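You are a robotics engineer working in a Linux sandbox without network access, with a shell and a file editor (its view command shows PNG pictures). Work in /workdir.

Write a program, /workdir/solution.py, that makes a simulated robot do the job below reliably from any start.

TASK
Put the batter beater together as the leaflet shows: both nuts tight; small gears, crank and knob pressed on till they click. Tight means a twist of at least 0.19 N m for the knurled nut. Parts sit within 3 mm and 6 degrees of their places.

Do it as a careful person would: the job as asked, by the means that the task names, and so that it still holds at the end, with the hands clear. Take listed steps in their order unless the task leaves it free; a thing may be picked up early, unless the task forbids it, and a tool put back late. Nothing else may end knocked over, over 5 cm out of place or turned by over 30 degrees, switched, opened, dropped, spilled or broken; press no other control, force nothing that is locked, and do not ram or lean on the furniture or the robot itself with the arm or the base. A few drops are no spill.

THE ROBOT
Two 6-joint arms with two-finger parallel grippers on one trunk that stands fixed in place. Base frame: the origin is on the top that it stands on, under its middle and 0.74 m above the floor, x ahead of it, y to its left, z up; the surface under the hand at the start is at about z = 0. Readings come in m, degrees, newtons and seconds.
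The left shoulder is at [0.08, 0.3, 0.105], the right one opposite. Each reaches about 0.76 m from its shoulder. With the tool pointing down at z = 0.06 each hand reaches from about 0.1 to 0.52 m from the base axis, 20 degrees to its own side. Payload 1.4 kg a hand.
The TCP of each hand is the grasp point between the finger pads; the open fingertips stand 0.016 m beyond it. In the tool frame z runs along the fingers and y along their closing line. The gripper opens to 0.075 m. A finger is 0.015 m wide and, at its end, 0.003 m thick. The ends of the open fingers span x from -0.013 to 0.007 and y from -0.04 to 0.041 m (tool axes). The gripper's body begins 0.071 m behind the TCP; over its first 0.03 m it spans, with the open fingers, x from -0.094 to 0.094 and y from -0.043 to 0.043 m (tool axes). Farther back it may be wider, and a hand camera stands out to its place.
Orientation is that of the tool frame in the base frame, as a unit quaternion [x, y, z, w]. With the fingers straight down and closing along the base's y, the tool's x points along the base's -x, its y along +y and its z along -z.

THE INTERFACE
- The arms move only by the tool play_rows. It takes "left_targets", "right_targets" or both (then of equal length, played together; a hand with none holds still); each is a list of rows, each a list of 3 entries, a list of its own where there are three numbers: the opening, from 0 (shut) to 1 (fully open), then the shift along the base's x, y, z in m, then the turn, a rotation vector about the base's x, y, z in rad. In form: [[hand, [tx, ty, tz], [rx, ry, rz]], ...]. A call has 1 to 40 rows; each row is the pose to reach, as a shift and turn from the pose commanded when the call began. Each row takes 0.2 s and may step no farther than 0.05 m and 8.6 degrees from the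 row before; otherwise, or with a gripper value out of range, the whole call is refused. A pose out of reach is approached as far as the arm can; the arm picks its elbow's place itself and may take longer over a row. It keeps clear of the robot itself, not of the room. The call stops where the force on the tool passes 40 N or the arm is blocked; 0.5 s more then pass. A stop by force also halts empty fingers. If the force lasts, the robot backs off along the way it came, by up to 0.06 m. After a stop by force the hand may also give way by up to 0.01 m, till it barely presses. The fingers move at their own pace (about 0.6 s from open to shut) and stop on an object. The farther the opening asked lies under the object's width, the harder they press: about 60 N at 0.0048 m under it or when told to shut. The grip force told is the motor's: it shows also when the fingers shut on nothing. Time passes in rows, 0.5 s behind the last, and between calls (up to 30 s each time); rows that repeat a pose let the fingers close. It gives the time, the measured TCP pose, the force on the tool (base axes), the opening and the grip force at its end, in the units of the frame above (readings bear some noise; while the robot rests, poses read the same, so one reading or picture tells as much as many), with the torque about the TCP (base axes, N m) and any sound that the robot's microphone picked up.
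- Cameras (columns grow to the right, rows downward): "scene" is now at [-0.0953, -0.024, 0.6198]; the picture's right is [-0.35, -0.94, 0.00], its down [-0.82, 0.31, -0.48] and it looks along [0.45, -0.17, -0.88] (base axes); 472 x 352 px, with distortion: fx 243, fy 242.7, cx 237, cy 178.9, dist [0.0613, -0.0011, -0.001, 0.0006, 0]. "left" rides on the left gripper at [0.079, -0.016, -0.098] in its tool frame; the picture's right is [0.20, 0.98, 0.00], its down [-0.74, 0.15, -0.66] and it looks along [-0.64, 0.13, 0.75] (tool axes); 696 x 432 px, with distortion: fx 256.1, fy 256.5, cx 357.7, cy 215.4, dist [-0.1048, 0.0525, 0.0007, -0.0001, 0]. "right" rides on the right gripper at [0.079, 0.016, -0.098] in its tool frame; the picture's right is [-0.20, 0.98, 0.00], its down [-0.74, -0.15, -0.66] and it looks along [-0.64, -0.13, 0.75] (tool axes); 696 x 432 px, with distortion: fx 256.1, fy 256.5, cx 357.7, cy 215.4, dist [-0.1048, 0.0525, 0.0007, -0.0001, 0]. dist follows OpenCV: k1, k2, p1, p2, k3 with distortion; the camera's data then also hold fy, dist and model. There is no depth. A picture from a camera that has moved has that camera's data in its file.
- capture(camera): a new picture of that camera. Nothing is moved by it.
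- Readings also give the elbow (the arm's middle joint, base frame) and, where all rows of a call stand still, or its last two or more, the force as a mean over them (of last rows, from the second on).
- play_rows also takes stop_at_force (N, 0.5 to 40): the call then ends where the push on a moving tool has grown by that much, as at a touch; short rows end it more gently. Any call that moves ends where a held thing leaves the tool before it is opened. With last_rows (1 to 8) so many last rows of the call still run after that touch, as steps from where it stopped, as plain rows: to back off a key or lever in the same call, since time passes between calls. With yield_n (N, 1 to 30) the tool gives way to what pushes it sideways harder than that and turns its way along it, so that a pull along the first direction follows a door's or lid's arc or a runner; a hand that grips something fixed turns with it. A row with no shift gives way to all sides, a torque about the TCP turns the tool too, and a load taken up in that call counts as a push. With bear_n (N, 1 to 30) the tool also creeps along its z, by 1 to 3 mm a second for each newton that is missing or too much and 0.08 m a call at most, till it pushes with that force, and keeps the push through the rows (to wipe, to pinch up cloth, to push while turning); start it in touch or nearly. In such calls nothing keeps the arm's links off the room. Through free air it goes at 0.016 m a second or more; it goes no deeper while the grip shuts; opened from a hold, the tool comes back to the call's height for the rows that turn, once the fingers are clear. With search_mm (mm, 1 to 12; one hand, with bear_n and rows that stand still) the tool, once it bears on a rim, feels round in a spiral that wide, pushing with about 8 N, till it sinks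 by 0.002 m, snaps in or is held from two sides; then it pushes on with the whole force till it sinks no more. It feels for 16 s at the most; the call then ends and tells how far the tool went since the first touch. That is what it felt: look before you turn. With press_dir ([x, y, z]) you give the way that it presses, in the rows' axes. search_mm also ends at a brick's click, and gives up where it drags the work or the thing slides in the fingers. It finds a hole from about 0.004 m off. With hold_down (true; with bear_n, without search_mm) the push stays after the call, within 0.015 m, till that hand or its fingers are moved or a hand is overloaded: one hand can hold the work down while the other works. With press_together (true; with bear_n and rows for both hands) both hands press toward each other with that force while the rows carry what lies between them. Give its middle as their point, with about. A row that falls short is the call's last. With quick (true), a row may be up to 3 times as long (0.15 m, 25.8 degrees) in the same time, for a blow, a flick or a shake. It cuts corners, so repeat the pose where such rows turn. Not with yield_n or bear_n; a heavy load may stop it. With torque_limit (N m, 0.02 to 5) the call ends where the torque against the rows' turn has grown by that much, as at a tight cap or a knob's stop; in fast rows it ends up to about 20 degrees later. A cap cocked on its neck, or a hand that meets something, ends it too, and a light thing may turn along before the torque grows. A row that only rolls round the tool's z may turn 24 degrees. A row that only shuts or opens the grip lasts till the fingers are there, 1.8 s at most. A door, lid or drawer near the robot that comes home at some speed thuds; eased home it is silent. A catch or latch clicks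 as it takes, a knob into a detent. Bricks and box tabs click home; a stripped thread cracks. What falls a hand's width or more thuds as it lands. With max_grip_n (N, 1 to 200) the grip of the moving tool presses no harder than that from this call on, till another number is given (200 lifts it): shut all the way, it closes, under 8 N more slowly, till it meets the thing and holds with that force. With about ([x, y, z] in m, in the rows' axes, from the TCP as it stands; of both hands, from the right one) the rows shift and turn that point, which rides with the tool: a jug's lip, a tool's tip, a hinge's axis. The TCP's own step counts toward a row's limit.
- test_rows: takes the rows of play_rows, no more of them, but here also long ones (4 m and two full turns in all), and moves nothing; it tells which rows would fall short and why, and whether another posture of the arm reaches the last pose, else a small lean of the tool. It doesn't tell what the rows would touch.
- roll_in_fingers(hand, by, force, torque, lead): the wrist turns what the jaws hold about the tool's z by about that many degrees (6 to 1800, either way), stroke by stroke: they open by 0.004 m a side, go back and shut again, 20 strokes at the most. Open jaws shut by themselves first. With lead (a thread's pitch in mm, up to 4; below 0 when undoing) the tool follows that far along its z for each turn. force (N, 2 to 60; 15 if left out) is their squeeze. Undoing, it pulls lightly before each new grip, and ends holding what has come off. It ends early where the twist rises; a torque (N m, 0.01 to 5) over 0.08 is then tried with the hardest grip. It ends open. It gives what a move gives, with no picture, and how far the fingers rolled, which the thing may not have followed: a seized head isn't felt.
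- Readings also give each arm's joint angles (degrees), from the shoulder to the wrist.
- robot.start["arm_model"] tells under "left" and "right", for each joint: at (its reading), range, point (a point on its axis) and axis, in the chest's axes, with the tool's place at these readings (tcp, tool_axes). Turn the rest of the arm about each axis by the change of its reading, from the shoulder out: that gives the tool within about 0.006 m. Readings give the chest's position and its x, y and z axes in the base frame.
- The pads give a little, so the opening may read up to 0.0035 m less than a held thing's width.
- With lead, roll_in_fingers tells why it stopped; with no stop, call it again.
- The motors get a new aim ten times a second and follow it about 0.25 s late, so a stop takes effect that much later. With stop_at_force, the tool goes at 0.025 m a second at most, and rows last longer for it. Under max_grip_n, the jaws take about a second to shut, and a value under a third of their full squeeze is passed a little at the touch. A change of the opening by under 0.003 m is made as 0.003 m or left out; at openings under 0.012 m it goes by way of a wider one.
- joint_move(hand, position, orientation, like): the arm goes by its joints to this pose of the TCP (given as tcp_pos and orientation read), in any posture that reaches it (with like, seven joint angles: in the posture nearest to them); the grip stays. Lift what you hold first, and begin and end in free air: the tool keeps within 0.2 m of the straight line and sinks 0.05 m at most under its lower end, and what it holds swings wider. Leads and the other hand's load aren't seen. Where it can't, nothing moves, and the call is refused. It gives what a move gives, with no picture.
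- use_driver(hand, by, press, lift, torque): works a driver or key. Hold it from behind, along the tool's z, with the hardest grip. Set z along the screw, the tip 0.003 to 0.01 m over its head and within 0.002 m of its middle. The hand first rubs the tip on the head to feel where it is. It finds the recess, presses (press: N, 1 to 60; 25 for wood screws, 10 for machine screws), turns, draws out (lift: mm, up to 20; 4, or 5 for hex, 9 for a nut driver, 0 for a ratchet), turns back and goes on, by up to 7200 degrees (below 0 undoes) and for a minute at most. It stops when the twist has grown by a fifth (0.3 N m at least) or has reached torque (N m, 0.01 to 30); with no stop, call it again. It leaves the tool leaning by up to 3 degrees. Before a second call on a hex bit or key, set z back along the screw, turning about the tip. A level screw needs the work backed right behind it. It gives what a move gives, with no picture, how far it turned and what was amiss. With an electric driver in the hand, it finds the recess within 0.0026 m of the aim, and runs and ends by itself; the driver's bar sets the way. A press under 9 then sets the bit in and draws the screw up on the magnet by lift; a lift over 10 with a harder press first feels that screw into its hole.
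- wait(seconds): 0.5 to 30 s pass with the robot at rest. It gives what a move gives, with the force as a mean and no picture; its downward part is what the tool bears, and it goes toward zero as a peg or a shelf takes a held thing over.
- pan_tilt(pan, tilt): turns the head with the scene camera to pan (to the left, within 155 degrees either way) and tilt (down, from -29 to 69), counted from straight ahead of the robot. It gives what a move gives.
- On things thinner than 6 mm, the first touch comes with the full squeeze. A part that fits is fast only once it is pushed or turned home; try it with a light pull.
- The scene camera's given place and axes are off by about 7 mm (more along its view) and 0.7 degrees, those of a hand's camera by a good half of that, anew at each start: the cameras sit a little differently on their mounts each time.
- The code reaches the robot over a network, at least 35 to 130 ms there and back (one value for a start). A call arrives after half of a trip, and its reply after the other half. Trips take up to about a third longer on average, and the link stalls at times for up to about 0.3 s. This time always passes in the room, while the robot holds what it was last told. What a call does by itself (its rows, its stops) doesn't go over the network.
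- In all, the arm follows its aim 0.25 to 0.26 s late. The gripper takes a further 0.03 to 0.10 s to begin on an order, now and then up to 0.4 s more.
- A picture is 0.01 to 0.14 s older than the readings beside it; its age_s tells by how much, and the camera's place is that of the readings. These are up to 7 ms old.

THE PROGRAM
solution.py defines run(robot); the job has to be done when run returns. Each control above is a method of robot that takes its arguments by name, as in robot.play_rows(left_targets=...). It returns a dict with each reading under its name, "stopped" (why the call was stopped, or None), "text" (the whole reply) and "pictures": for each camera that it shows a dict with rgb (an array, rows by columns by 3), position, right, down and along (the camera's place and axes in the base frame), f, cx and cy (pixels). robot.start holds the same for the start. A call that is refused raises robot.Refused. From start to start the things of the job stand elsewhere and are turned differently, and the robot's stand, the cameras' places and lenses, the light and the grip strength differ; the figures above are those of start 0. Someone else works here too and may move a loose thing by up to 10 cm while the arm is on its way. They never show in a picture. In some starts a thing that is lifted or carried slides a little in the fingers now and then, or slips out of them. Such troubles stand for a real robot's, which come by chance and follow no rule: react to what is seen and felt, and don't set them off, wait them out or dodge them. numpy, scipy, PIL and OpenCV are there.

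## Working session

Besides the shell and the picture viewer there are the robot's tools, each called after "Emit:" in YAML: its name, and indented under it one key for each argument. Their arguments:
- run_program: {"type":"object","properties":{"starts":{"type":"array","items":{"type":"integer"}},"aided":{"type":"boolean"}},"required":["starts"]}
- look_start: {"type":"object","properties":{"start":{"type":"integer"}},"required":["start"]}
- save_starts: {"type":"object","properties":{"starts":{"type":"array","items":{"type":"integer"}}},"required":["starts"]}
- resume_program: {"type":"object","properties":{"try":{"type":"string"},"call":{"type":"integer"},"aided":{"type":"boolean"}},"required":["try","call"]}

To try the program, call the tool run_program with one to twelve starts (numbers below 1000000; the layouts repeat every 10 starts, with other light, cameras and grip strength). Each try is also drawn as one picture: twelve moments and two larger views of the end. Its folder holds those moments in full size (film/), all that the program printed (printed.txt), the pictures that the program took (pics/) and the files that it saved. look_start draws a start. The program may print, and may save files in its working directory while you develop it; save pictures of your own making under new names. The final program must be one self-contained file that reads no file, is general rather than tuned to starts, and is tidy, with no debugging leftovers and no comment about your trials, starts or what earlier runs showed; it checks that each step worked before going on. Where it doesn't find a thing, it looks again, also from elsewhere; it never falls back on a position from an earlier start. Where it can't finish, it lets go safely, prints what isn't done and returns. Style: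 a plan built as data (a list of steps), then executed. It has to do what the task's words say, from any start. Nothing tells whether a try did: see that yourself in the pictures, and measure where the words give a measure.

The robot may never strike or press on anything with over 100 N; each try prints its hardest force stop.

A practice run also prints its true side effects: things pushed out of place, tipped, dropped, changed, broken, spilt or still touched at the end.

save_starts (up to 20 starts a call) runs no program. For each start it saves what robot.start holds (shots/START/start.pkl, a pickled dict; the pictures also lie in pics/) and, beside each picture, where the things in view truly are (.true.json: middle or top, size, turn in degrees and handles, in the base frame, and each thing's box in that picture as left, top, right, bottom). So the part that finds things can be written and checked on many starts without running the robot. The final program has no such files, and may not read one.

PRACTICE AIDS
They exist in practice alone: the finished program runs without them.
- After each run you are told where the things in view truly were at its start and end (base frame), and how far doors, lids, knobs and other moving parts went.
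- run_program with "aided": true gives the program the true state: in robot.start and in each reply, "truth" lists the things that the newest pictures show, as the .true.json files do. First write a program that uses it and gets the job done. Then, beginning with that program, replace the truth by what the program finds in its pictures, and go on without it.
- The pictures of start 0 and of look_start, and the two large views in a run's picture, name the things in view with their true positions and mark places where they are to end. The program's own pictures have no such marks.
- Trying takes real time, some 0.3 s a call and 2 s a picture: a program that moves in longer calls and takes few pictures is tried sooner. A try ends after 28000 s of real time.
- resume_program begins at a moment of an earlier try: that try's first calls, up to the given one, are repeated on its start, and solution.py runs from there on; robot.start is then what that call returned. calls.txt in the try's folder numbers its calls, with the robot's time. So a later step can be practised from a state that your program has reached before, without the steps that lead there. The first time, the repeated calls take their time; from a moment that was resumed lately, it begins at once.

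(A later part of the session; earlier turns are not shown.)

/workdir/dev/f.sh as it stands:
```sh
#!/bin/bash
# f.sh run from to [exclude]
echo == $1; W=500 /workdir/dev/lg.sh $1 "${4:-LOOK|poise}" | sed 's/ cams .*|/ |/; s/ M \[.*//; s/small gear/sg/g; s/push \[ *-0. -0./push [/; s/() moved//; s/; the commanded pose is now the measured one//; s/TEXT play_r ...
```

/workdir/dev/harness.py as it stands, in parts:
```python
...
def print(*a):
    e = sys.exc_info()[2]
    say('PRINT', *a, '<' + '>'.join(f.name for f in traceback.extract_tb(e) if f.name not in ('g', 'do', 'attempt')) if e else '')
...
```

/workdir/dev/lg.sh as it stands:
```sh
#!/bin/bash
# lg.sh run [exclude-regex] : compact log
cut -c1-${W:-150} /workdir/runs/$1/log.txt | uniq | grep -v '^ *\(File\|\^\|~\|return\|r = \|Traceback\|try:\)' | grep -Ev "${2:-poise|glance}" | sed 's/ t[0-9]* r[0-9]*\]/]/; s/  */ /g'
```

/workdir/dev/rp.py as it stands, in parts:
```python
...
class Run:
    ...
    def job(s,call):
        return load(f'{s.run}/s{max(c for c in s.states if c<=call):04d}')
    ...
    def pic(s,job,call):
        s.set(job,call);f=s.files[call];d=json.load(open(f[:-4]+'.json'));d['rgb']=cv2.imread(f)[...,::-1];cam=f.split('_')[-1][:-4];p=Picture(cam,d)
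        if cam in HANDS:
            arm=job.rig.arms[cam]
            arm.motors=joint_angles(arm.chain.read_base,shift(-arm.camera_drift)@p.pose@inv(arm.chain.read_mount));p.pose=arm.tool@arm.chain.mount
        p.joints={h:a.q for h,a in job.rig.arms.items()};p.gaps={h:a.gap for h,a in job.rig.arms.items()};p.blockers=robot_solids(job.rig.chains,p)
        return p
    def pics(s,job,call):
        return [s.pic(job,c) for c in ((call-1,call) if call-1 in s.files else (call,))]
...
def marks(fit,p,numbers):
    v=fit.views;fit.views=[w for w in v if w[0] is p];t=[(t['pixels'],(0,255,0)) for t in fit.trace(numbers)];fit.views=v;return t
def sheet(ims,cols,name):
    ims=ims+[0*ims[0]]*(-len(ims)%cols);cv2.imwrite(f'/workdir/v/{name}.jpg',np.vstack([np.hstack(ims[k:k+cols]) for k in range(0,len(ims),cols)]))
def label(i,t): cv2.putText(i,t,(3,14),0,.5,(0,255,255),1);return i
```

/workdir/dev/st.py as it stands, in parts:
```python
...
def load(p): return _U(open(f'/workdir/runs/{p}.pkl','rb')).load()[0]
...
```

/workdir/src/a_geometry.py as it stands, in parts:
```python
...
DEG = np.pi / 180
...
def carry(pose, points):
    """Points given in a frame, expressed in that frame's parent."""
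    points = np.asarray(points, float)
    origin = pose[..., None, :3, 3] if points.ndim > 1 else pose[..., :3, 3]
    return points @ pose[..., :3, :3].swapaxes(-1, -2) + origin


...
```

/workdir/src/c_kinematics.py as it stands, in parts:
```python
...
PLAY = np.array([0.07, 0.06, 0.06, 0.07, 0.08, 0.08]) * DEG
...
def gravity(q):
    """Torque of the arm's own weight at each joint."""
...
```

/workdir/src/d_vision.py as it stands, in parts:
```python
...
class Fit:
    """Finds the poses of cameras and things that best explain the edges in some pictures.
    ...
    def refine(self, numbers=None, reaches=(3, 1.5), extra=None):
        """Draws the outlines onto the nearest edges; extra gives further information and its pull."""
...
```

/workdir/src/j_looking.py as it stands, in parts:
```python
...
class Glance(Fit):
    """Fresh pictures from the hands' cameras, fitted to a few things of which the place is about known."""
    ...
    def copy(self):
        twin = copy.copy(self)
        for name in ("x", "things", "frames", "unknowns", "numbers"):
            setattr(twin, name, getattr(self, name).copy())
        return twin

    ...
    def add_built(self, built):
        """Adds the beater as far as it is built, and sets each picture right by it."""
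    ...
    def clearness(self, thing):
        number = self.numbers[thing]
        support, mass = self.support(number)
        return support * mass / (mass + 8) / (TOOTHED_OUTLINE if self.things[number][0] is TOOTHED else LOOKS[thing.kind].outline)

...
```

View /workdir/v/a.jpg

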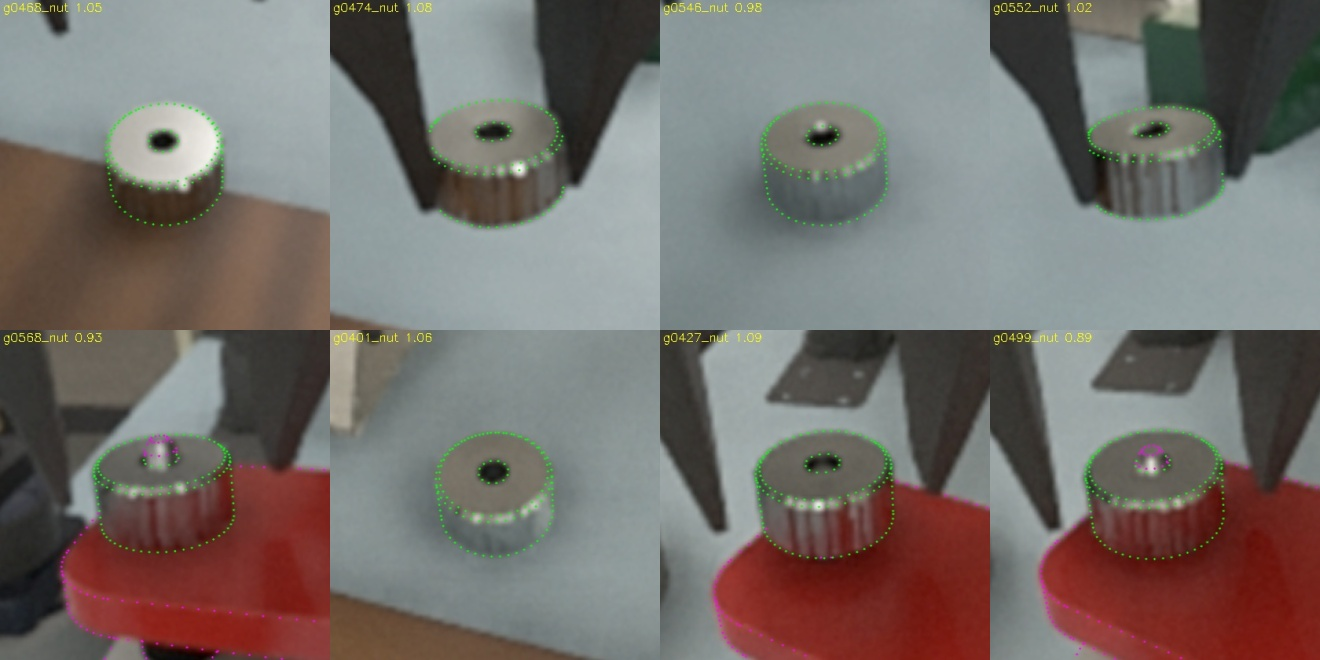

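```bash
cd /workdir && dev/py - <<'EOF'
from rp import *
r=Run('027_start24');print([ (c,os.path.basename(f)) for c,f in r.files.items() if 925<c<940])
ims=[cv2.imread(r.files[c])[::-1,::-1] for c in (933,934)]
g=cv2.imread('/workdir/runs/027_start24/g0934_knob.jpg')
top=np.hstack(ims);g=cv2.copyMakeBorder(g,0,0,0,top.shape[1]-g.shape[1],0)
cv2.imwrite('/workdir/v/a.jpg',np.vstack([top,g]))
EOF
cat src/d_vision.py
```

```text
[(927, '989_right.png'), (933, '995_left.png'), (934, '996_right.png')]


# ---------------------------------------------------------------- pictures and fitting

class Picture:
    """One camera's picture with its lens, and what the arms did when it was taken."""

    def __init__(self, camera, data):
        self.camera, self.joints, self.gaps = camera, {}, {}
        self.rgb = np.asarray(data["rgb"], np.uint8)
        self.size = np.array(self.rgb.shape[1::-1])
        self.focal = np.array([data["f"], data.get("fy", data["f"])])
        self.centre = np.array([data["cx"], data["cy"]])
        self.lens = np.array(data.get("dist", np.zeros(5)), float)
        self.pose = shift(data["position"])
        self.pose[:3, :3] = Rotation.from_matrix(np.c_[data["right"], data["down"], data["along"]]).as_matrix()
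        self.slopes = self.features = None
        self.blockers = np.zeros((0, FACES, 4))

    def pixels(self, local):
        """Pixels of points given in the camera's frame; points out of its sight land outside."""
        flat = local[..., :2] / np.maximum(local[..., 2:], 1e-3)
        flat = flat / np.maximum(1, np.linalg.norm(flat, axis=-1, keepdims=True) / 2)
        a, b = flat[..., 0], flat[..., 1]
        k1, k2, p1, p2, k3 = self.lens
        square = a * a + b * b
        scale = 1 + square * (k1 + square * (k2 + square * k3))
        bent = [a * scale + 2 * p1 * a * b + p2 * (square + 2 * a * a),
                b * scale + p1 * (square + 2 * b * b) + 2 * p2 * a * b]
        return np.where(local[..., 2:] > 0.01, np.stack(bent, axis=-1) * self.focal + self.centre, -1e3)

    def project(self, points):
        return self.pixels(carry(inv(self.pose), points))

    def rays(self, pixels):
        """Directions in the camera's frame, with a depth of one."""
        matrix = np.array([[self.focal[0], 0, self.centre[0]], [0, self.focal[1], self.centre[1]], [0, 0, 1]])
        flat = cv2.undistortPointsIter(np.array(pixels, float).reshape(-1, 1, 2), matrix, self.lens, None, None,
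                                       (cv2.TERM_CRITERIA_COUNT, 15, 0))[:, 0]
        return np.c_[flat, np.ones(len(flat))]

    def shows(self, pixels, margin=4):
        return ((pixels > margin) & (pixels < self.size - 1 - margin)).all(axis=-1)

    def covered(self, solids, margin):
        """Which pixels show one of the solids, or lie within a margin of those."""
        grid = np.mgrid[2:self.size[1]:4, 2:self.size[0]:4][::-1].transpose(1, 2, 0)
        mask = [hidden(self.pose[:3, 3], carry(self.pose, self.rays(row)), solids) for row in grid]
        mask = cv2.resize(np.uint8(mask), tuple(self.size), interpolation=cv2.INTER_NEAREST)
        return cv2.dilate(mask, cv2.getStructuringElement(cv2.MORPH_ELLIPSE, (2 * margin + 1,) * 2)) > 0

    def prepare(self):
        """Colour gradients, and a map of edge directions that is alike for faint and strong edges."""
        if self.slopes is None:
            image = cv2.GaussianBlur(self.rgb.astype(np.float32), (0, 0), 0.6)
            image *= 130 / max(np.percentile(image, 70), 1)
            across, down = (cv2.Scharr(image, cv2.CV_32F, dx, 1 - dx) / 32 for dx in (1, 0))
            xx, yy, xy = (cv2.GaussianBlur((a * b).sum(axis=2), (0, 0), 0.6)
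                          for a, b in ((across, across), (down, down), (across, down)))
            scale = 0.5 * (xx + yy) + 0.5 * cv2.dilate(xx + yy, np.ones((3, 3), np.uint8)) + 25
            self.slopes, self.grain = [packed(across), packed(down)], packed(np.dstack([(xx - yy) / scale, 2 * xy / scale]))

    def agreement(self, pixels, normals):
        """From -1 to 1: how well the picture has an edge with that normal at those pixels."""
        self.prepare()
        grain = sample(self.grain, pixels)
        return grain[..., 0] * (normals[:, 0] ** 2 - normals[:, 1] ** 2) + 2 * grain[..., 1] * normals.prod(axis=1)

    def crossings(self, pixels, normals, reach):
        """Offsets in pixels and strengths of the clearest edges along each normal."""
        self.prepare()
        offsets = np.arange(-reach - 0.5, reach + 0.6, 0.5)
        line = pixels[:, None] + offsets[:, None] * normals[:, None]
        tangents = (normals @ [[0, 1], [-1, 0]])[:, None]
        across, down = (sum(sample(slope, line + k * tangents) for k in (-1, 0, 1)) / 3 for slope in self.slopes)
        nx, ny = normals.T[:, :, None, None]
        strength = np.linalg.norm(across * nx + down * ny, axis=2)
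        skew = np.linalg.norm(across * ny - down * nx, axis=2)[:, 1:-1]
        before, here, after = strength[:, :-2], strength[:, 1:-1], strength[:, 2:]
        place = offsets[1:-1] + 0.25 * (before - after) / np.minimum(before - 2 * here + after, -1e-6)
        clear = np.maximum(here ** 2 - 2 * skew ** 2 - 2, 0) / (here ** 2 + 30) * ((here > before) & (here >= after))
        best = np.argsort(-clear * np.exp(-0.5 * (offsets[1:-1] / reach) ** 2), axis=1)[:, :4]
        return np.take_along_axis(place.clip(-99, 99), best, 1), np.take_along_axis(clear, best, 1)


def packed(image):
    """An image in sixty-fourths, which takes half the memory."""
    return np.int16(np.clip(64 * image, -32000, 32000).round())


def sample(image, pixels):
    """Bilinear values of a plain or packed image at an array of pixels."""
    flat = pixels.reshape(-1, 2).astype(np.float32)
    grid = np.vstack([flat, np.zeros((-len(flat) % 1024, 2), np.float32)]).reshape(-1, 1024, 2)
    values = cv2.remap(image, grid, None, cv2.INTER_LINEAR) if len(flat) else image[:0]
    values = np.float32(values) / 64 if image.dtype == np.int16 else values
    return values.reshape((-1,) + image.shape[2:])[:len(flat)].reshape(pixels.shape[:-1] + image.shape[2:])


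class Fit:
    """Finds the poses of cameras and things that best explain the edges in some pictures.

    A frame is a list of factors: fixed poses, and small motions that are linear in the unknowns.
    The unknowns are scaled so that each is expected within about one of zero.
    """

    SPACING = 0.01

    def __init__(self):
        self.x = np.zeros(0)
        self.views, self.things = [], []
        self.information = None

    def loose(self, spread, joint=None):
        """A factor that moves by the six spreads (or the columns of a matrix) given, or about a joint's axis."""
        basis = np.asarray(spread, float)
        if joint is not None:
            basis = np.eye(6)[:, [3 + JOINT_AXES[joint]]] * basis
        elif basis.ndim == 1:
            basis = np.diag(basis)[:, basis > 0]
        index = len(self.x) + np.arange(basis.shape[1])
        self.x = np.r_[self.x, np.zeros(len(index))]
        return basis, index

    def motion(self, factor):
        basis, index = factor
        return basis @ self.x[index]

    def evaluate(self, frame):
        """A frame's pose, and its twist in the base frame for each unknown."""
        pose, twists = np.eye(4), np.zeros((6, len(self.x)))
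        for factor in frame:
            if isinstance(factor, tuple):
                motion = self.motion(factor)
                pose = pose @ shift(motion[:3])
                twists[:, factor[1]] += adjoint(pose) @ factor[0]
                pose = pose @ turn(motion[3:])
            else:
                pose = pose @ factor
        return pose, twists

    def pose(self, frame):
        return self.evaluate(frame)[0]

    def view(self, picture, frame):
        """Adds a picture with its camera's frame."""
        self.views.append((picture, frame))

    def thing(self, shape, frame, trust=1.0, only=None):
        """Adds a thing, seen by all pictures or only by some, and returns its number."""
        self.things.append((shape, frame, trust, only))
        return len(self.things) - 1

    def attention(self, points):
        """How much edges at these points of the room count."""
        return 1.0

    def trace(self, wanted):
        """For each picture and wanted thing: the visible edge points and how the unknowns move them."""
        placed = [self.evaluate(frame) for _, frame, _, _ in self.things]
        for picture, frame in self.views:
            camera, camera_twists = self.evaluate(frame)
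            picture.pose, eye, back = camera, camera[:3, 3], inv(camera)
            present = [k for k, thing in enumerate(self.things) if thing[3] is None or picture in thing[3]]
            bulky = [k for k in present if isinstance(self.things[k][0], Shape)]
            sight = {k: carry(placed[k][0], self.things[k][0].middle) - eye for k in bulky}
            width = {k: np.arcsin(min(1, self.things[k][0].radius / np.linalg.norm(sight[k]))) for k in bulky}
            for number in (k for k in wanted if k in present):
                (shape, _, trust, _), (pose, twists) = self.things[number], placed[number]
                if number in bulky and angle_between(sight[number], camera[:3, 2]) > 65 * DEG + width[number]:
                    continue
                rows = shape.edges(carry(inv(pose), eye), self.SPACING)
                points = carry(pose, rows[:, :3])
                keep = picture.shows(picture.pixels(carry(back, points)))
                if number in bulky:
                    solids = [moved_solids(self.things[k][0].solids, placed[k][0]) for k in bulky
                              if angle_between(sight[k], sight[number]) < width[k] + width[number]]
                    keep[keep] = ~hidden(eye, points[keep], np.concatenate([picture.blockers] + solids))
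                if keep.sum() < 3:
                    continue
                rows, points = rows[keep], points[keep]
                pixels = picture.pixels(carry(back, points))
                lens = (picture.pixels(carry(back, points + 1e-5 * np.eye(3)[:, None])) - pixels).transpose(1, 2, 0) / 1e-5
                along = np.einsum("nij,nj->ni", lens, rows[:, 3:6] @ pose[:3, :3].T)
                density = np.linalg.norm(along, axis=1) / np.linalg.norm(lens[:, 0], axis=1)
                yield dict(picture=picture, thing=number, pixels=pixels, rows=rows,
                           normals=unit(along) @ [[0, 1], [-1, 0]],
                           weights=trust * rows[:, 6] * np.minimum(density, 1) * self.attention(points),
                           lens=np.concatenate([lens, np.cross(points[:, None], lens)], axis=2),
                           twists=twists - camera_twists)

    def seek(self, numbers, index, rng, tries=1500, width=1.3):
        """Moves some unknowns to where these things' outlines agree best with the pictures; tells how well."""
        traces = list(self.trace(numbers))
        total = sum(len(trace["pixels"]) for trace in traces)
        parts = []
        for trace in traces:
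            some = slice(None, None, 1 + total // 500)
            parts.append((trace, some, trace["lens"][some] @ trace["twists"][:, index]))
        if not parts:
            return 0.0
        mass = sum(trace["weights"][some].sum() for trace, some, _ in parts)
        guesses = np.vstack([np.zeros(len(index)), width * rng.standard_normal((tries, len(index))) - self.x[index]])
        for scatter in (0.3, 0.15, 0.07, 0.03, 0):
            score = -0.004 * np.sum((guesses + self.x[index]) ** 2, axis=1)
            for trace, some, moves in parts:
                pixels = trace["pixels"][some] + np.tensordot(guesses, moves, (1, 2))
                score += trace["picture"].agreement(pixels, trace["normals"][some]) @ trace["weights"][some] / mass
            best = guesses[np.argsort(-score)[:tries // 75]]
            guesses = np.vstack([best, best.repeat(14, axis=0) + scatter * rng.standard_normal((14 * len(best), len(index)))])
        self.x[index] += best[0]
        return score.max()

    def refine(self, numbers=None, reaches=(3, 1.5), extra=None):
        """Draws the outlines onto the nearest edges; extra gives further information and its pull."""
        numbers = range(len(self.things)) if numbers is None else numbers
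        for reach in reaches:
            prior, pull = np.eye(len(self.x)), -self.x
            if extra:
                more = extra(self)
                prior, pull = prior + more[0], pull + more[1]
            groups = []
            for trace in self.trace(numbers):
                used = np.flatnonzero(np.abs(trace["twists"]).sum(axis=0) > 1e-12)
                moves = np.einsum("ni,nij->nj", trace["normals"], trace["lens"])
                groups.append((used, trace["twists"][:, used], moves, trace["weights"],
                               *trace["picture"].crossings(trace["pixels"], trace["normals"], reach + 1)))
            step = np.zeros(len(self.x))
            for blur in np.geomspace(0.7 * reach, max(0.55, 0.3 * reach), 5):
                information, gradient = prior.copy(), pull.copy()
                for used, twists, moves, weights, places, strengths in groups:
                    likely = strengths * np.exp(-0.5 * ((places - (moves @ (twists @ step[used]))[:, None]) / blur) ** 2)
                    likely *= (weights / (likely.sum(axis=1) + 0.15) / (blur ** 2 + 0.5))[:, None]
                    information[np.ix_(used, used)] += twists.T @ (moves.T * likely.sum(axis=1)) @ moves @ twists
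                    gradient[used] += twists.T @ (moves.T @ (likely * places).sum(axis=1))
                step = np.linalg.solve(information, gradient)
            self.x += step
            self.information = information

    def support(self, number):
        """How well a thing's outline is borne out (0 to 1), and how much of it is in sight."""
        total = mass = 0.0
        for trace in self.trace([number]):
            places, strengths = trace["picture"].crossings(trace["pixels"], trace["normals"], 1.5)
            total += (strengths * np.exp(-0.5 * (places / 0.9) ** 2)).max(axis=1) @ trace["weights"]
            mass += trace["weights"].sum()
        return total / max(mass, 1e-9), mass

    def doubt(self, frame, other, point):
        """Covariance of where a point of one frame lies against another frame."""
        (pose, twists), (_, others) = self.evaluate(frame), self.evaluate(other)
        twists = twists - others
        moves = twists[:3] + np.cross(twists[3:].T, carry(pose, point)).T
        return moves @ np.linalg.solve(self.information, moves.T)
```

View /workdir/v/a.jpg

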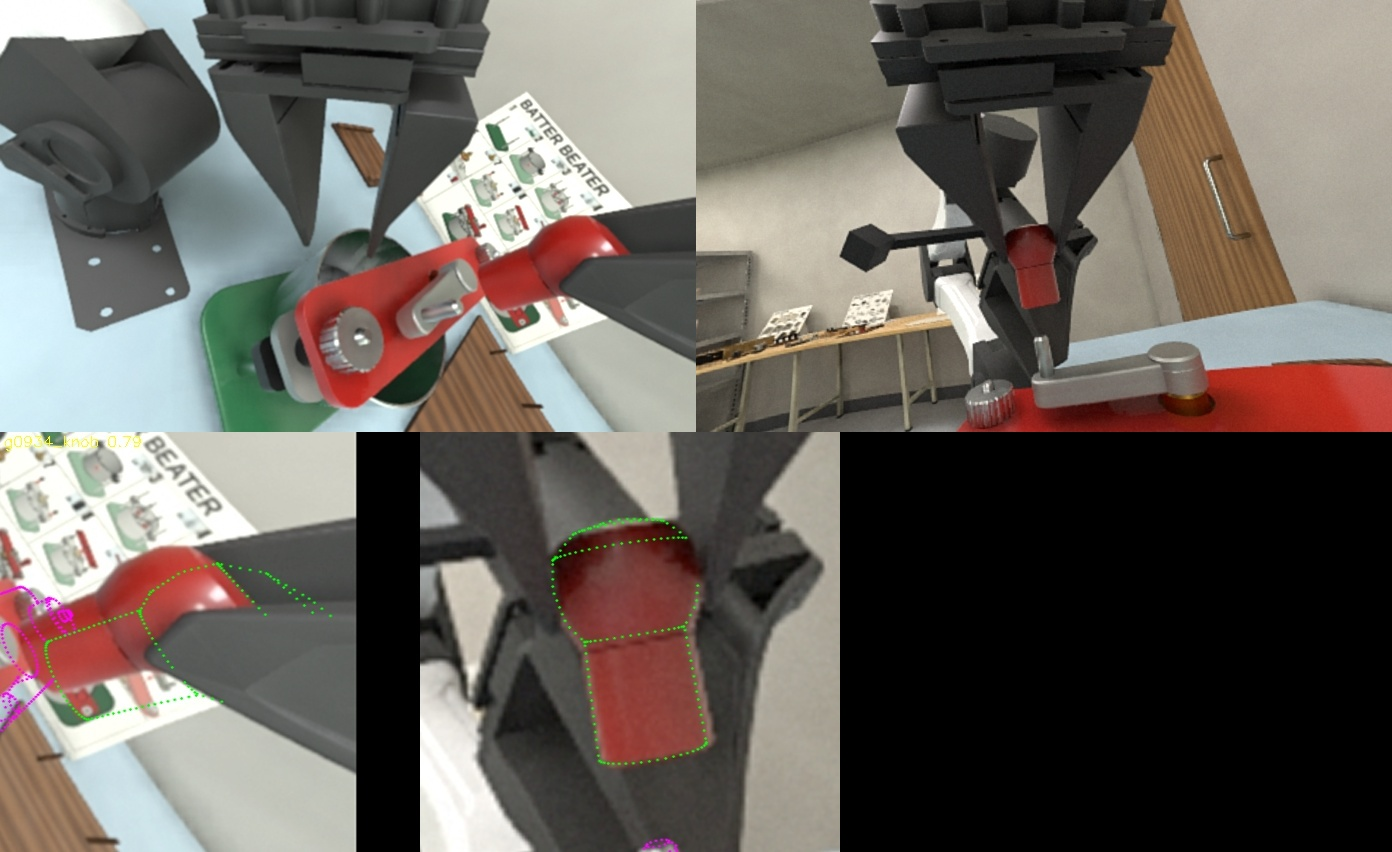

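```bash
cd /workdir && grep -n "PLAY\b" src/*.py | head; cat > dev/bf.py <<'EOF'
from rp import *
r=Run(sys.argv[1]);call=int(sys.argv[2]);job=r.job(call);ps=r.pics(job,call)
built=list(job.built.values());focus=carry(job.built['crank'].pose,np.array([[.058,0,.03]])) if 'crank' in job.built else [built[-1].middle]
ims=[]
def show(fit,p,t):
    i=np.ascontiguousarray(p.rgb[...,::-1])
    for px,c in marks(fit,p,range(len(fit.things))):
        for q in px: cv2.circle(i,tuple(int(v) for v in q*16),10,(0,255,255),-1,cv2.LINE_AA,4)
    return label(np.ascontiguousarray(i[::-1,::-1]),t)
seek=Fit.seek
Fit.seek=lambda *a,**k:0
ref=Fit.refine;Fit.refine=lambda *a,**k:0
g=Glance(job.rig,ps,focus);g.add_built(built)
ims+=[show(g,p,'prior') for p in ps]
Fit.seek=seek;Fit.refine=ref
g=Glance(job.rig,ps,focus);g.add_built(built)
ims+=[show(g,p,'fit') for p in ps]
for p in ps: print(p.camera,np.round(p.joints[p.camera]/DEG),np.round(g.x[g.unknowns[p]],1))
print([round(g.clearness(t),2) for t in built])
sheet(ims,2,'a')
EOF
dev/py dev/bf.py 027_start24 934; cat src/e_calibration.py src/c_kinematics.py
```

```text
src/c_kinematics.py:14:PLAY = np.array([0.07, 0.06, 0.06, 0.07, 0.08, 0.08]) * DEG
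src/e_calibration.py:96:            errors = [(offset, (sag[0] * torque, sag[1]), self.loose(PLAY[joint], joint))
src/j_looking.py:17:            errors = [[self.loose(3 * play, joint)] for joint, play in enumerate(PLAY)]
left [ -63.  -62.  133.   74.  -15. -103.] [-0.  -0.3 -0.9 -0.8  0.5 -0.3 -0.1 -0.5 -0.1  0.   0.3 -0.1]
right [ 65.  -3. 100.  30. -36. -20.] [-0.2 -0.1  0.3  0.2  0.3 -0.5  0.3  0.1 -0.2  0.1  0.1 -0.2]
[np.float64(0.2), np.float64(0.03), 0.0, 0.0, np.float64(0.11), 0.0, 0.0, np.float64(0.33), 0.0, np.float64(0.14), np.float64(0.23), np.float64(0.02), np.float64(0.4), np.float64(0.78)]


# ---------------------------------------------------------------- calibration

class Landmarks:
    """Features matched between pairs of pictures, which tie the cameras' poses together."""

    def __init__(self, pictures, masks):
        sift = cv2.SIFT_create(900, contrastThreshold=0.02, enable_precise_upscale=True)
        self.rays, marks, self.pairs = [], [], []
        for picture, mask in zip(pictures, masks):
            points, found = sift.detectAndCompute(cv2.cvtColor(picture.rgb, cv2.COLOR_RGB2GRAY), np.uint8(~mask))
            found = np.ones((1, 128), np.float32) if found is None else found
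            self.rays.append(unit(picture.rays([point.pt for point in points] or [(0, 0)])))
            marks.append(np.sqrt(found / np.maximum(found.sum(axis=1, keepdims=True), 1)))
        for first, second in itertools.combinations(range(len(pictures)), 2):
            alike = marks[first] @ marks[second].T
            here, there = np.arange(len(alike)), alike.argmax(axis=1)
            best, mutual = alike[here, there], alike.argmax(axis=0)[there] == here
            alike[here, there] = 0
            good = mutual & (1 - best < 0.6 * (1 - alike.max(axis=1)))
            if good.sum() >= 10:
                self.pairs.append((first, second, here[good], there[good]))
        self.blur = 1.0
        self.agreeing = np.zeros(len(pictures))

    def crossing(self, pair, cameras):
        """For a pair's matches: both rays, the line between the cameras, and how far the rays miss, in pixels."""
        first, second, here, there = pair
        a, b = self.rays[first][here] @ cameras[first][:3, :3].T, self.rays[second][there] @ cameras[second][:3, :3].T
        between = cameras[second][:3, 3] - cameras[first][:3, 3]
        scale = 256 / np.sqrt(np.sum(np.cross(between, a) ** 2 + np.cross(between, b) ** 2, axis=1) + 1e-5)
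        return a, b, between, scale, np.cross(a, b) @ between * scale

    def __call__(self, fit):
        """Information and pull for a fit whose first views are these pictures."""
        cameras, twists = zip(*(fit.evaluate(frame) for _, frame in fit.views))
        twists = np.vstack([np.vstack([twist[:3] + np.cross(twist[3:].T, camera[:3, 3]).T, twist[3:]])
                            for camera, twist in zip(cameras, twists)])
        information, pull = np.zeros((len(twists), len(twists))), np.zeros(len(twists))
        self.agreeing[:] = 0
        for pair in self.pairs:
            a, b, between, scale, miss = self.crossing(pair, cameras)
            normal = np.cross(a, b)
            normal -= np.outer(normal @ unit(between), unit(between))
            slope = np.c_[-normal, np.cross(a, np.cross(b, between)), normal, np.cross(b, np.cross(between, a))]
            slope *= scale[:, None]
            weight = 0.3 / (self.blur ** 2 * (1 + (miss / self.blur) ** 2) ** 2) / np.sqrt(1 + len(miss) / 40)
            index = (6 * np.array(pair[:2])[:, None] + np.arange(6)).ravel()
            information[np.ix_(index, index)] += (slope.T * weight) @ slope
            pull[index] -= slope.T @ (weight * miss)
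            self.agreeing[list(pair[:2])] += np.sum(np.abs(miss) < 1)
        return twists.T @ information @ twists, twists.T @ pull

    def points(self, cameras):
        """Places in the room on which several pairs of pictures agree."""
        votes = {}
        for pair in self.pairs:
            a, b, between, _, miss = self.crossing(pair, cameras)
            normal = np.cross(a, b)
            depth = np.sum(np.cross(between, b) * normal, axis=1) / (np.sum(normal ** 2, axis=1) + 1e-9)
            good = (np.abs(miss) < 1) & (depth > 0.1) & (angle_between(a, b) > 12 * DEG)
            places = cameras[pair[0]][:3, 3] + depth[:, None] * a
            for here, there, place in zip(pair[2][good], pair[3][good], places[good]):
                votes.setdefault((pair[0], here), []).append(place)
                votes.setdefault((pair[1], there), []).append(place)
        found = [np.median(places, axis=0) for places in votes.values()
                 if len(places) > 1 and np.std(places, axis=0).max() < 3 * MM]
        return np.reshape(found, (-1, 3))


def arm_frame(chain, q, errors):
    """The tool's frame for a fit, with some loose factors at each joint."""
    frame = [chain.base]
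    for axis, link, angle, loose in zip(JOINT_AXES, LINKS, chain.true_angles(q), errors):
        frame += [turns(axis, angle), *loose, link]
    return frame


class Calibration(Fit):
    """Finds the arms' joint offsets, their cameras' mounts and the table's plane from a round of pictures."""

    def __init__(self, chains, pictures):
        super().__init__()
        self.chains, self.frames = chains, {}
        self.stance = [shift(0.35 * X), self.loose([0, 0, 3 * MM, 1 * DEG, 1 * DEG, 0]), shift(-0.35 * X)]
        self.feet = {hand: [*self.stance, chains[hand].base, self.loose([0.5 * MM] * 3 + [0.1 * DEG] * 2 + [0])] for hand in HANDS}
        self.offsets = {hand: [self.loose(2.5 * DEG, joint) for joint in range(6)] for hand in HANDS}
        self.sags = {hand: [self.loose(0.02 * DEG + 0.4 * SAG[joint], joint) for joint in range(6)] for hand in HANDS}
        self.mounts = {hand: [chains[hand].mount, self.loose([3 * MM, 3 * MM, 5 * MM] + [0.35 * DEG] * 3)] for hand in HANDS}
        for picture in pictures:
            if picture.camera not in HANDS:
                self.view(picture, [*self.stance, picture.pose, self.loose([10 * MM] * 3 + [1.2 * DEG] * 3)])
                continue
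            hand, q = picture.camera, picture.joints[picture.camera]
            errors = [(offset, (sag[0] * torque, sag[1]), self.loose(PLAY[joint], joint))
                      for joint, (offset, sag, torque) in enumerate(zip(self.offsets[hand], self.sags[hand], gravity(q)))]
            tool = self.feet[hand] + arm_frame(chains[hand], q, errors)[1:]
            self.view(picture, tool + self.mounts[hand])
            self.thing(gripper(picture.gaps[hand]), tool, 0.3, [picture])
        self.landmarks = Landmarks(pictures, [picture.covered(robot_solids(chains, picture), 14) for picture in pictures])

    def by_landmarks(self):
        """Ties the pictures to each other, and each hand's camera to its fingers."""
        for self.landmarks.blur in np.geomspace(40, 0.7, 14):
            self.refine([], (1,), self.landmarks)
        for hand in HANDS:
            fingers = [number for number, thing in enumerate(self.things) if thing[3][0].camera == hand]
            self.refine(fingers, (9, 5, 3), self.landmarks)
        self.refine(None, (3, 2, 1.5), self.landmarks)
        self.apply()

    def level_by(self, thing):
        """Tips the base frame so that a thing stands level on the table."""
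        level = shift(*thing.pose[:2, 3], 0) @ turns(2, heading(thing.pose[:3, 0]))
        self.stance[0][:] = level @ inv(thing.pose) @ self.stance[0]
        thing.pose = level
        self.apply()

    def by_things(self, things):
        """Ties the pictures to things that were found; those that stand level give the table's plane."""
        for thing in things:
            if thing not in self.frames:
                self.frames[thing] = thing.loosely(self, 2 * MM)
                self.thing(thing.shape, self.frames[thing], 0.5)
        self.refine(None, (4, 3, 2, 1.5), self.landmarks)
        for thing, frame in self.frames.items():
            thing.pose = self.pose(frame)
        self.apply()

    def apply(self):
        """Hands what is known so far to the arms and the pictures."""
        for hand, chain in self.chains.items():
            chain.base, chain.mount = self.pose(self.feet[hand]), self.pose(self.mounts[hand])
            chain.offsets = np.array([self.motion(offset).sum() for offset in self.offsets[hand]])
            chain.sag = SAG + [self.motion(sag).sum() for sag in self.sags[hand]]
        for picture, frame in self.views:
            picture.pose = self.pose(frame)
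            picture.blockers = robot_solids(self.chains, picture)


# ---------------------------------------------------------------- kinematics

JOINT_AXES = (2, 1, 1, 1, 0, 2)
LINKS = (shift(0.02, 0, 0), shift(0, 0, 0.264), shift(-0.06, 0, 0.245), shift(0, 0, 0.074), np.eye(4),
         shift(0.044, 0, 0.1663))
LOWEST = np.array([-140, -88, 2, -88, -88, -118]) * DEG
HIGHEST = np.array([140, 118, 175, 88, 88, 118]) * DEG
REACHES = np.array([0.45, 0.45, 0.4, 0.25, 0.18, 0.12])
STIFFNESS = np.array([80, 80, 80, 10, 10, 10.0])
FRICTION = np.array([0.4, 0.7, 0.55, 0.6, 0.5, 0.38]) * DEG
BACKLASH = np.array([0.15, 0, 0, 0, 0, 0.04]) * DEG
PLAY = np.array([0.07, 0.06, 0.06, 0.07, 0.08, 0.08]) * DEG
SAG = np.array([0, 0.03, 0.08, 0.2, 0.58, 0]) * DEG
MASSES = ((1.2, 1, (0, 0, 0.13)), (0.9, 2, (-0.04, 0, 0.17)), (0.45, 3, (0, 0, 0.06)), (0.9, 5, (0.01, 0, 0.056)))
CAMERA_TURN = {"left": (-34.35, -27.97, 74.72), "right": (-29.49, -36.25, 96.84)}
LIMBS = ((0, (-0.04, -0.04, -0.105), (0.055, 0.04, 0.04)), (1, (-0.036, -0.05, -0.03), (0.036, 0.05, 0.1)),
         (1, (-0.033, -0.04, 0.1), (0.033, 0.04, 0.3)), (2, (-0.095, -0.036, -0.03), (0.0, 0.036, 0.06)),
         (2, (-0.092, -0.036, 0.06), (-0.028, 0.036, 0.275)), (3, (-0.095, -0.032, 0.04), (-0.025, 0.032, 0.106)),
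         (3, (-0.05, -0.04, -0.03), (0.03, 0.04, 0.045)))


def joint_frames(base, angles):
    """The frame of each joint, then the tool's."""
    pose, frames = base, []
    for joint, (axis, link) in enumerate(zip(JOINT_AXES, LINKS)):
        frames.append(pose @ turns(axis, angles[..., joint]))
        pose = frames[-1] @ link
    return np.stack(frames + [pose], axis=-3)


def joint_angles(base, poses):
    """The joint angles that reach tool poses; not a number where the arm is too short."""
    wrist = inv(base) @ poses @ inv(LINKS[5])
    swing = heading(wrist[..., :3, 3])
    wrist = turns(2, -swing) @ wrist
    pitch = np.arctan2(wrist[..., 0, 2], wrist[..., 2, 2]) % (2 * np.pi)
    lean = -np.arcsin(np.clip(wrist[..., 1, 2], -1, 1))
    roll = np.arctan2(wrist[..., 1, 0], wrist[..., 1, 1])
    out = wrist[..., 0, 3] - LINKS[0][0, 3] - LINKS[3][2, 3] * np.sin(pitch)
    up = wrist[..., 2, 3] - LINKS[3][2, 3] * np.cos(pitch)
    upper, fore = LINKS[1][2, 3], np.linalg.norm(LINKS[2][:3, 3])
    with np.errstate(invalid="ignore"):
        bend = np.arccos((out ** 2 + up ** 2 - upper ** 2 - fore ** 2) / (2 * upper * fore))
    shoulder = wrap(np.arctan2(out, up) - np.arctan2(fore * np.sin(bend), upper + fore * np.cos(bend)))
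    elbow = bend - np.arctan2(LINKS[2][0, 3], LINKS[2][2, 3])
    return np.stack([swing, shoulder, elbow, wrap(pitch - shoulder - elbow), lean, roll], axis=-1)


def jacobian(frames, point):
    """For each joint: the motion of a point that rides with the tool, and the tool's turn."""
    axes = frames[range(6), :3, JOINT_AXES]
    return np.hstack([np.cross(axes, point - frames[:6, :3, 3]), axes]).T


def gravity(q):
    """Torque of the arm's own weight at each joint."""
    frames = joint_frames(np.eye(4), q)
    torque = np.zeros(q.shape)
    for mass, link, middle in MASSES:
        middle = carry(frames[..., link, :, :], middle)
        for joint in range(1, link + 1):
            frame = frames[..., joint, :3, :]
            moment = np.cross(middle - frame[..., 3], -9.81 * mass * Z)
            torque[..., joint] += np.sum(moment * frame[..., JOINT_AXES[joint]], axis=-1)
    return torque


def slack(q):
    """Angle left to the nearest joint limit or to a straight elbow; negative where out of reach."""
    left = np.minimum(np.minimum(q - LOWEST, HIGHEST - q).min(axis=-1), (q[..., 2] - 24 * DEG) / 2)
    return np.nan_to_num(left, nan=-1.0)


class Chain:
    """An arm as the robot reckons it from its motors' angles q, and as it truly is."""

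    def __init__(self, hand):
        self.side = 1 if hand == "left" else -1
        self.base = self.read_base = shift(0.06, 0.3 * self.side, 0.105)
        self.mount = self.read_mount = turn(np.array(CAMERA_TURN[hand]) * DEG) @ shift(0, 0.00374, -0.1265)
        self.offsets, self.sag, self.trim = np.zeros(6), SAG, np.zeros(6)

    def motors(self, angles, place):
        """The motors' angles from a reading's seven rounded angles and its place of the tool."""
        q = (np.delete(angles, 2) - [0, 0, 0, 0, 90, 0]) * [-self.side, 1, 1, 1, -self.side, -self.side] * DEG
        frames = self.read_frames(q)
        moves = jacobian(frames, frames[6, :3, 3])[:3]
        return q + moves.T @ np.linalg.solve(moves @ moves.T + 0.005 * np.eye(3), place - frames[6, :3, 3])

    def read_frames(self, q):
        return joint_frames(self.read_base, q)

    def read_pose(self, q):
        return self.read_frames(q)[..., 6, :, :]

    def true_angles(self, q):
        return q + self.offsets + self.trim + self.sag * gravity(q)

    def frames(self, q):
        return joint_frames(self.base, self.true_angles(q))

    def tool(self, q):
        return self.frames(q)[..., 6, :, :]

    def solve(self, poses):
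        """The motors' angles that truly reach tool poses."""
        q = joint_angles(self.base, poses) - self.offsets - self.trim
        return q - self.sag * gravity(q)

    def reach(self, poses, pivot=(0, 0, 0)):
        """Like solve, but the tool leans outward about a point of its frame where the wrist cannot bend far enough."""
        places = carry(poses, pivot)
        for _ in range(4):
            q = self.solve(poses)
            excess = np.clip(np.nan_to_num(q[..., 3] - HIGHEST[3] + 1.5 * DEG), 0, 1)
            swing = turns(2, np.nan_to_num(q[..., 0]))
            poses = swing @ turns(1, -0.8 * excess) @ swing.swapaxes(-1, -2) @ poses
            poses[..., :3, 3] += places - carry(poses, pivot)
        return q


LIMB_SOLIDS = [(link, hull(box_corners(low, high))) for link, low, high in LIMBS]
LIMB_SPHERES = [(link, np.array(spheres) * MM) for link, spheres in enumerate((
    [(14, 0, 0, 50)],
    [(-12, 0, -8, 55), (2, 0, 42, 42), (0, 0, 80, 38), (0, 0, 115, 38), (0, 0, 150, 38), (0, 0, 185, 40), (-2, 0, 215, 46), (-3, 0, 261, 56)],
    [(-50, 35, 23, 50), (-50, -35, 23, 50), (-64, 0, 79, 42), (-60, 0, 120, 37), (-60, 0, 160, 37), (-56, 0, 202, 40), (-61, 0, 242, 48)],
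    [(-69, 0, 52, 34), (-70, 0, 77, 36), (-40, 0, 25, 30), (-1, 0, 14, 47)]))]
CAMERA_SOLID = hull(box_corners((-0.016, -0.016, -0.03), (0.016, 0.016, -0.002)))


def robot_solids(chains, picture):
    """Solids that cover both arms as they stood for a picture, but not the camera that took it."""
    solids = []
    for hand, chain in chains.items():
        frames = chain.frames(picture.joints[hand])
        tool = picture.pose @ inv(chain.mount) if hand == picture.camera else frames[6]
        solids += list(moved_solids(gripper(picture.gaps[hand]).solids, tool))
        solids += [moved_solids(solid, frames[link]) for link, solid in LIMB_SOLIDS]
        if hand != picture.camera:
            solids.append(moved_solids(CAMERA_SOLID, tool @ chain.mount))
    return np.array(solids)


def arm_spheres(frames, gap, load=None, coarse=False):
    """Middles and radii of spheres that cover an arm and points that its hand carries, and the link of each."""
    hand = gripper(gap).spheres if load is None else np.vstack([gripper(gap).spheres, np.c_[load, np.zeros(len(load))]])
    groups = LIMB_SPHERES + [(6, hand[(hand[:, 3] > 13 * MM) | (np.arange(len(hand)) % 4 == 0)] if coarse else hand)]
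    middles = np.concatenate([carry(frames[..., link, :, :], spheres[:, :3]) for link, spheres in groups], axis=-2)
    return (middles, np.concatenate([spheres[:, 3] for _, spheres in groups]),
            np.concatenate([np.full(len(spheres), link) for link, spheres in groups]))
```

View /workdir/v/a.jpg

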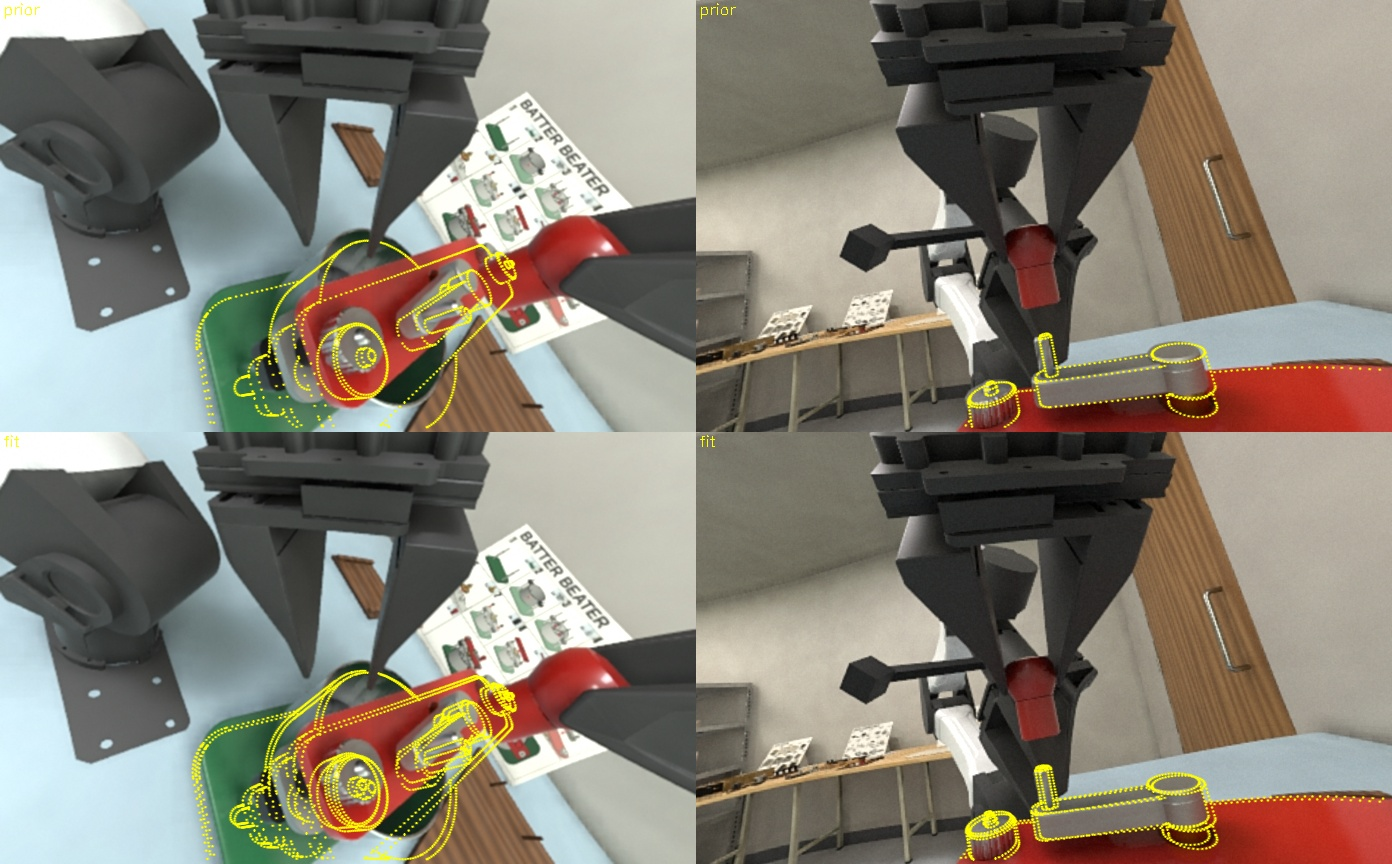

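```bash
cd /workdir && C=200 dev/f.sh 027_start24 927 934 | cut -c1-200; grep -E "^93[0-4] " runs/027_start24/calls.txt | cut -c1-250; cat > dev/bf2.py <<'EOF'
from rp import *
import st
r=Run(sys.argv[1]);call=int(sys.argv[2]);job=r.job(call);p=r.pic(job,call)
built=list(job.built.values());focus=[built[-1].middle]
print('gravity',np.round(gravity(p.joints[p.camera]),2), json.load(open(r.files[call][:-4]+'.json')).get('age_s'))
for x in r.R:
    if call-5<=x[0]<=call and x[1]==p.camera: print(x[0],len(x[4]),'aim',np.round(x[4][-1]/DEG,2),'mot',np.round(x[6]/DEG,2))
P0=PLAY.copy()
for k in (1,2,4,8):
    PLAY[:]=P0*k
    g=Glance(job.rig,[p],focus);g.add_built(built);g.refine(None,(3,2,1.5))
    print(k,np.round(g.x[g.unknowns[p]][:6]*3*PLAY/DEG,2),np.round(g.x[g.unknowns[p]][6:],1),[float(round(g.clearness(t),2)) for t in built])
EOF
dev/py dev/bf2.py 027_start24 933
```

```text
== 027_start24
[927] glance knob 1.30 moved [ 1.8 -0.1 -2.2] [-0.2 0.7 0.3] | 
[934] glance knob 0.79 moved [-0.5 0.2 -0.3] [-0.3 -2.3 0.9] | sta0.23 pot0.13 bea0.00 bea0.00 bri0.16 sma0.00 sma0.00 dri0.25 sle0.00 sle0.00 cov0.27 nut0.02 nut0.43 cra0.86
[934] glance knob 0.94 moved [ 1.4 0.1 -0.5] [-0.1 8.3 2.7] | sta0.23 pot0.16 bea0.00 bea0.00 bri0.17 sma0.00 sma0.00 dri0.26 sle0.00 sle0.00 cov0.27 nut0.01 nut0.42 cra0.86
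[934] glance knob 0.87 moved [-2.3 -0.1 3.9] [-2.2 -3.1 -1.3] | sta0.26 pot0.17 bea0.00 bea0.00 bri0.17 sma0.00 sma0.00 dri0.29 sle0.00 sle0.03 cov0.27 nut0.01 nut0.42 cra0.85
[934] PRINT knob: the stand is not where it was <put_on>thread>sight
930 1840.2 s play_rows
931 1842.1 s test_rows
932 1845.3 s play_rows
933 1845.3 s capture
934 1845.4 s capture
gravity [ 0.   -1.55  4.93  0.82  0.03  0.05] 0.045
932 2 aim [ -61.51  -61.71  133.31   74.81  -15.03 -101.94] mot [ -62.24  -61.7   132.72   74.43  -14.67 -102.6 ]
1 [-0.06 -0.03 -0.1  -0.24  0.07 -0.01] [ 0.2 -0.6  0.4  0.2  0.2  0. ] [0.07, 0.04, 0.0, 0.0, 0.13, 0.0, 0.0, 0.2, 0.0, 0.13, 0.09, 0.05, 0.15, 0.57]
2 [-0.85 -0.56 -0.15 -0.92  1.1   0.15] [0.8 0.4 0.5 0.6 0.3 0. ] [0.61, 1.0, 0.0, 0.0, 0.7, 0.0, 0.0, 0.04, 0.0, 0.44, 0.89, 0.29, 0.86, 1.19]
4 [-1.14 -0.81  0.09 -1.14  1.22  0.29] [0.3 0.2 0.2 0.3 0.1 0. ] [0.6, 1.01, 0.0, 0.0, 0.69, 0.0, 0.0, 0.04, 0.0, 0.41, 0.89, 0.29, 0.86, 1.19]
8 [-1.35 -0.96  0.22 -1.21  1.18  0.25] [ 0.2  0.1  0.   0.1 -0.  -0. ] [0.59, 1.01, 0.0, 0.0, 0.69, 0.0, 0.0, 0.04, 0.0, 0.39, 0.89, 0.29, 0.87, 1.19]
```

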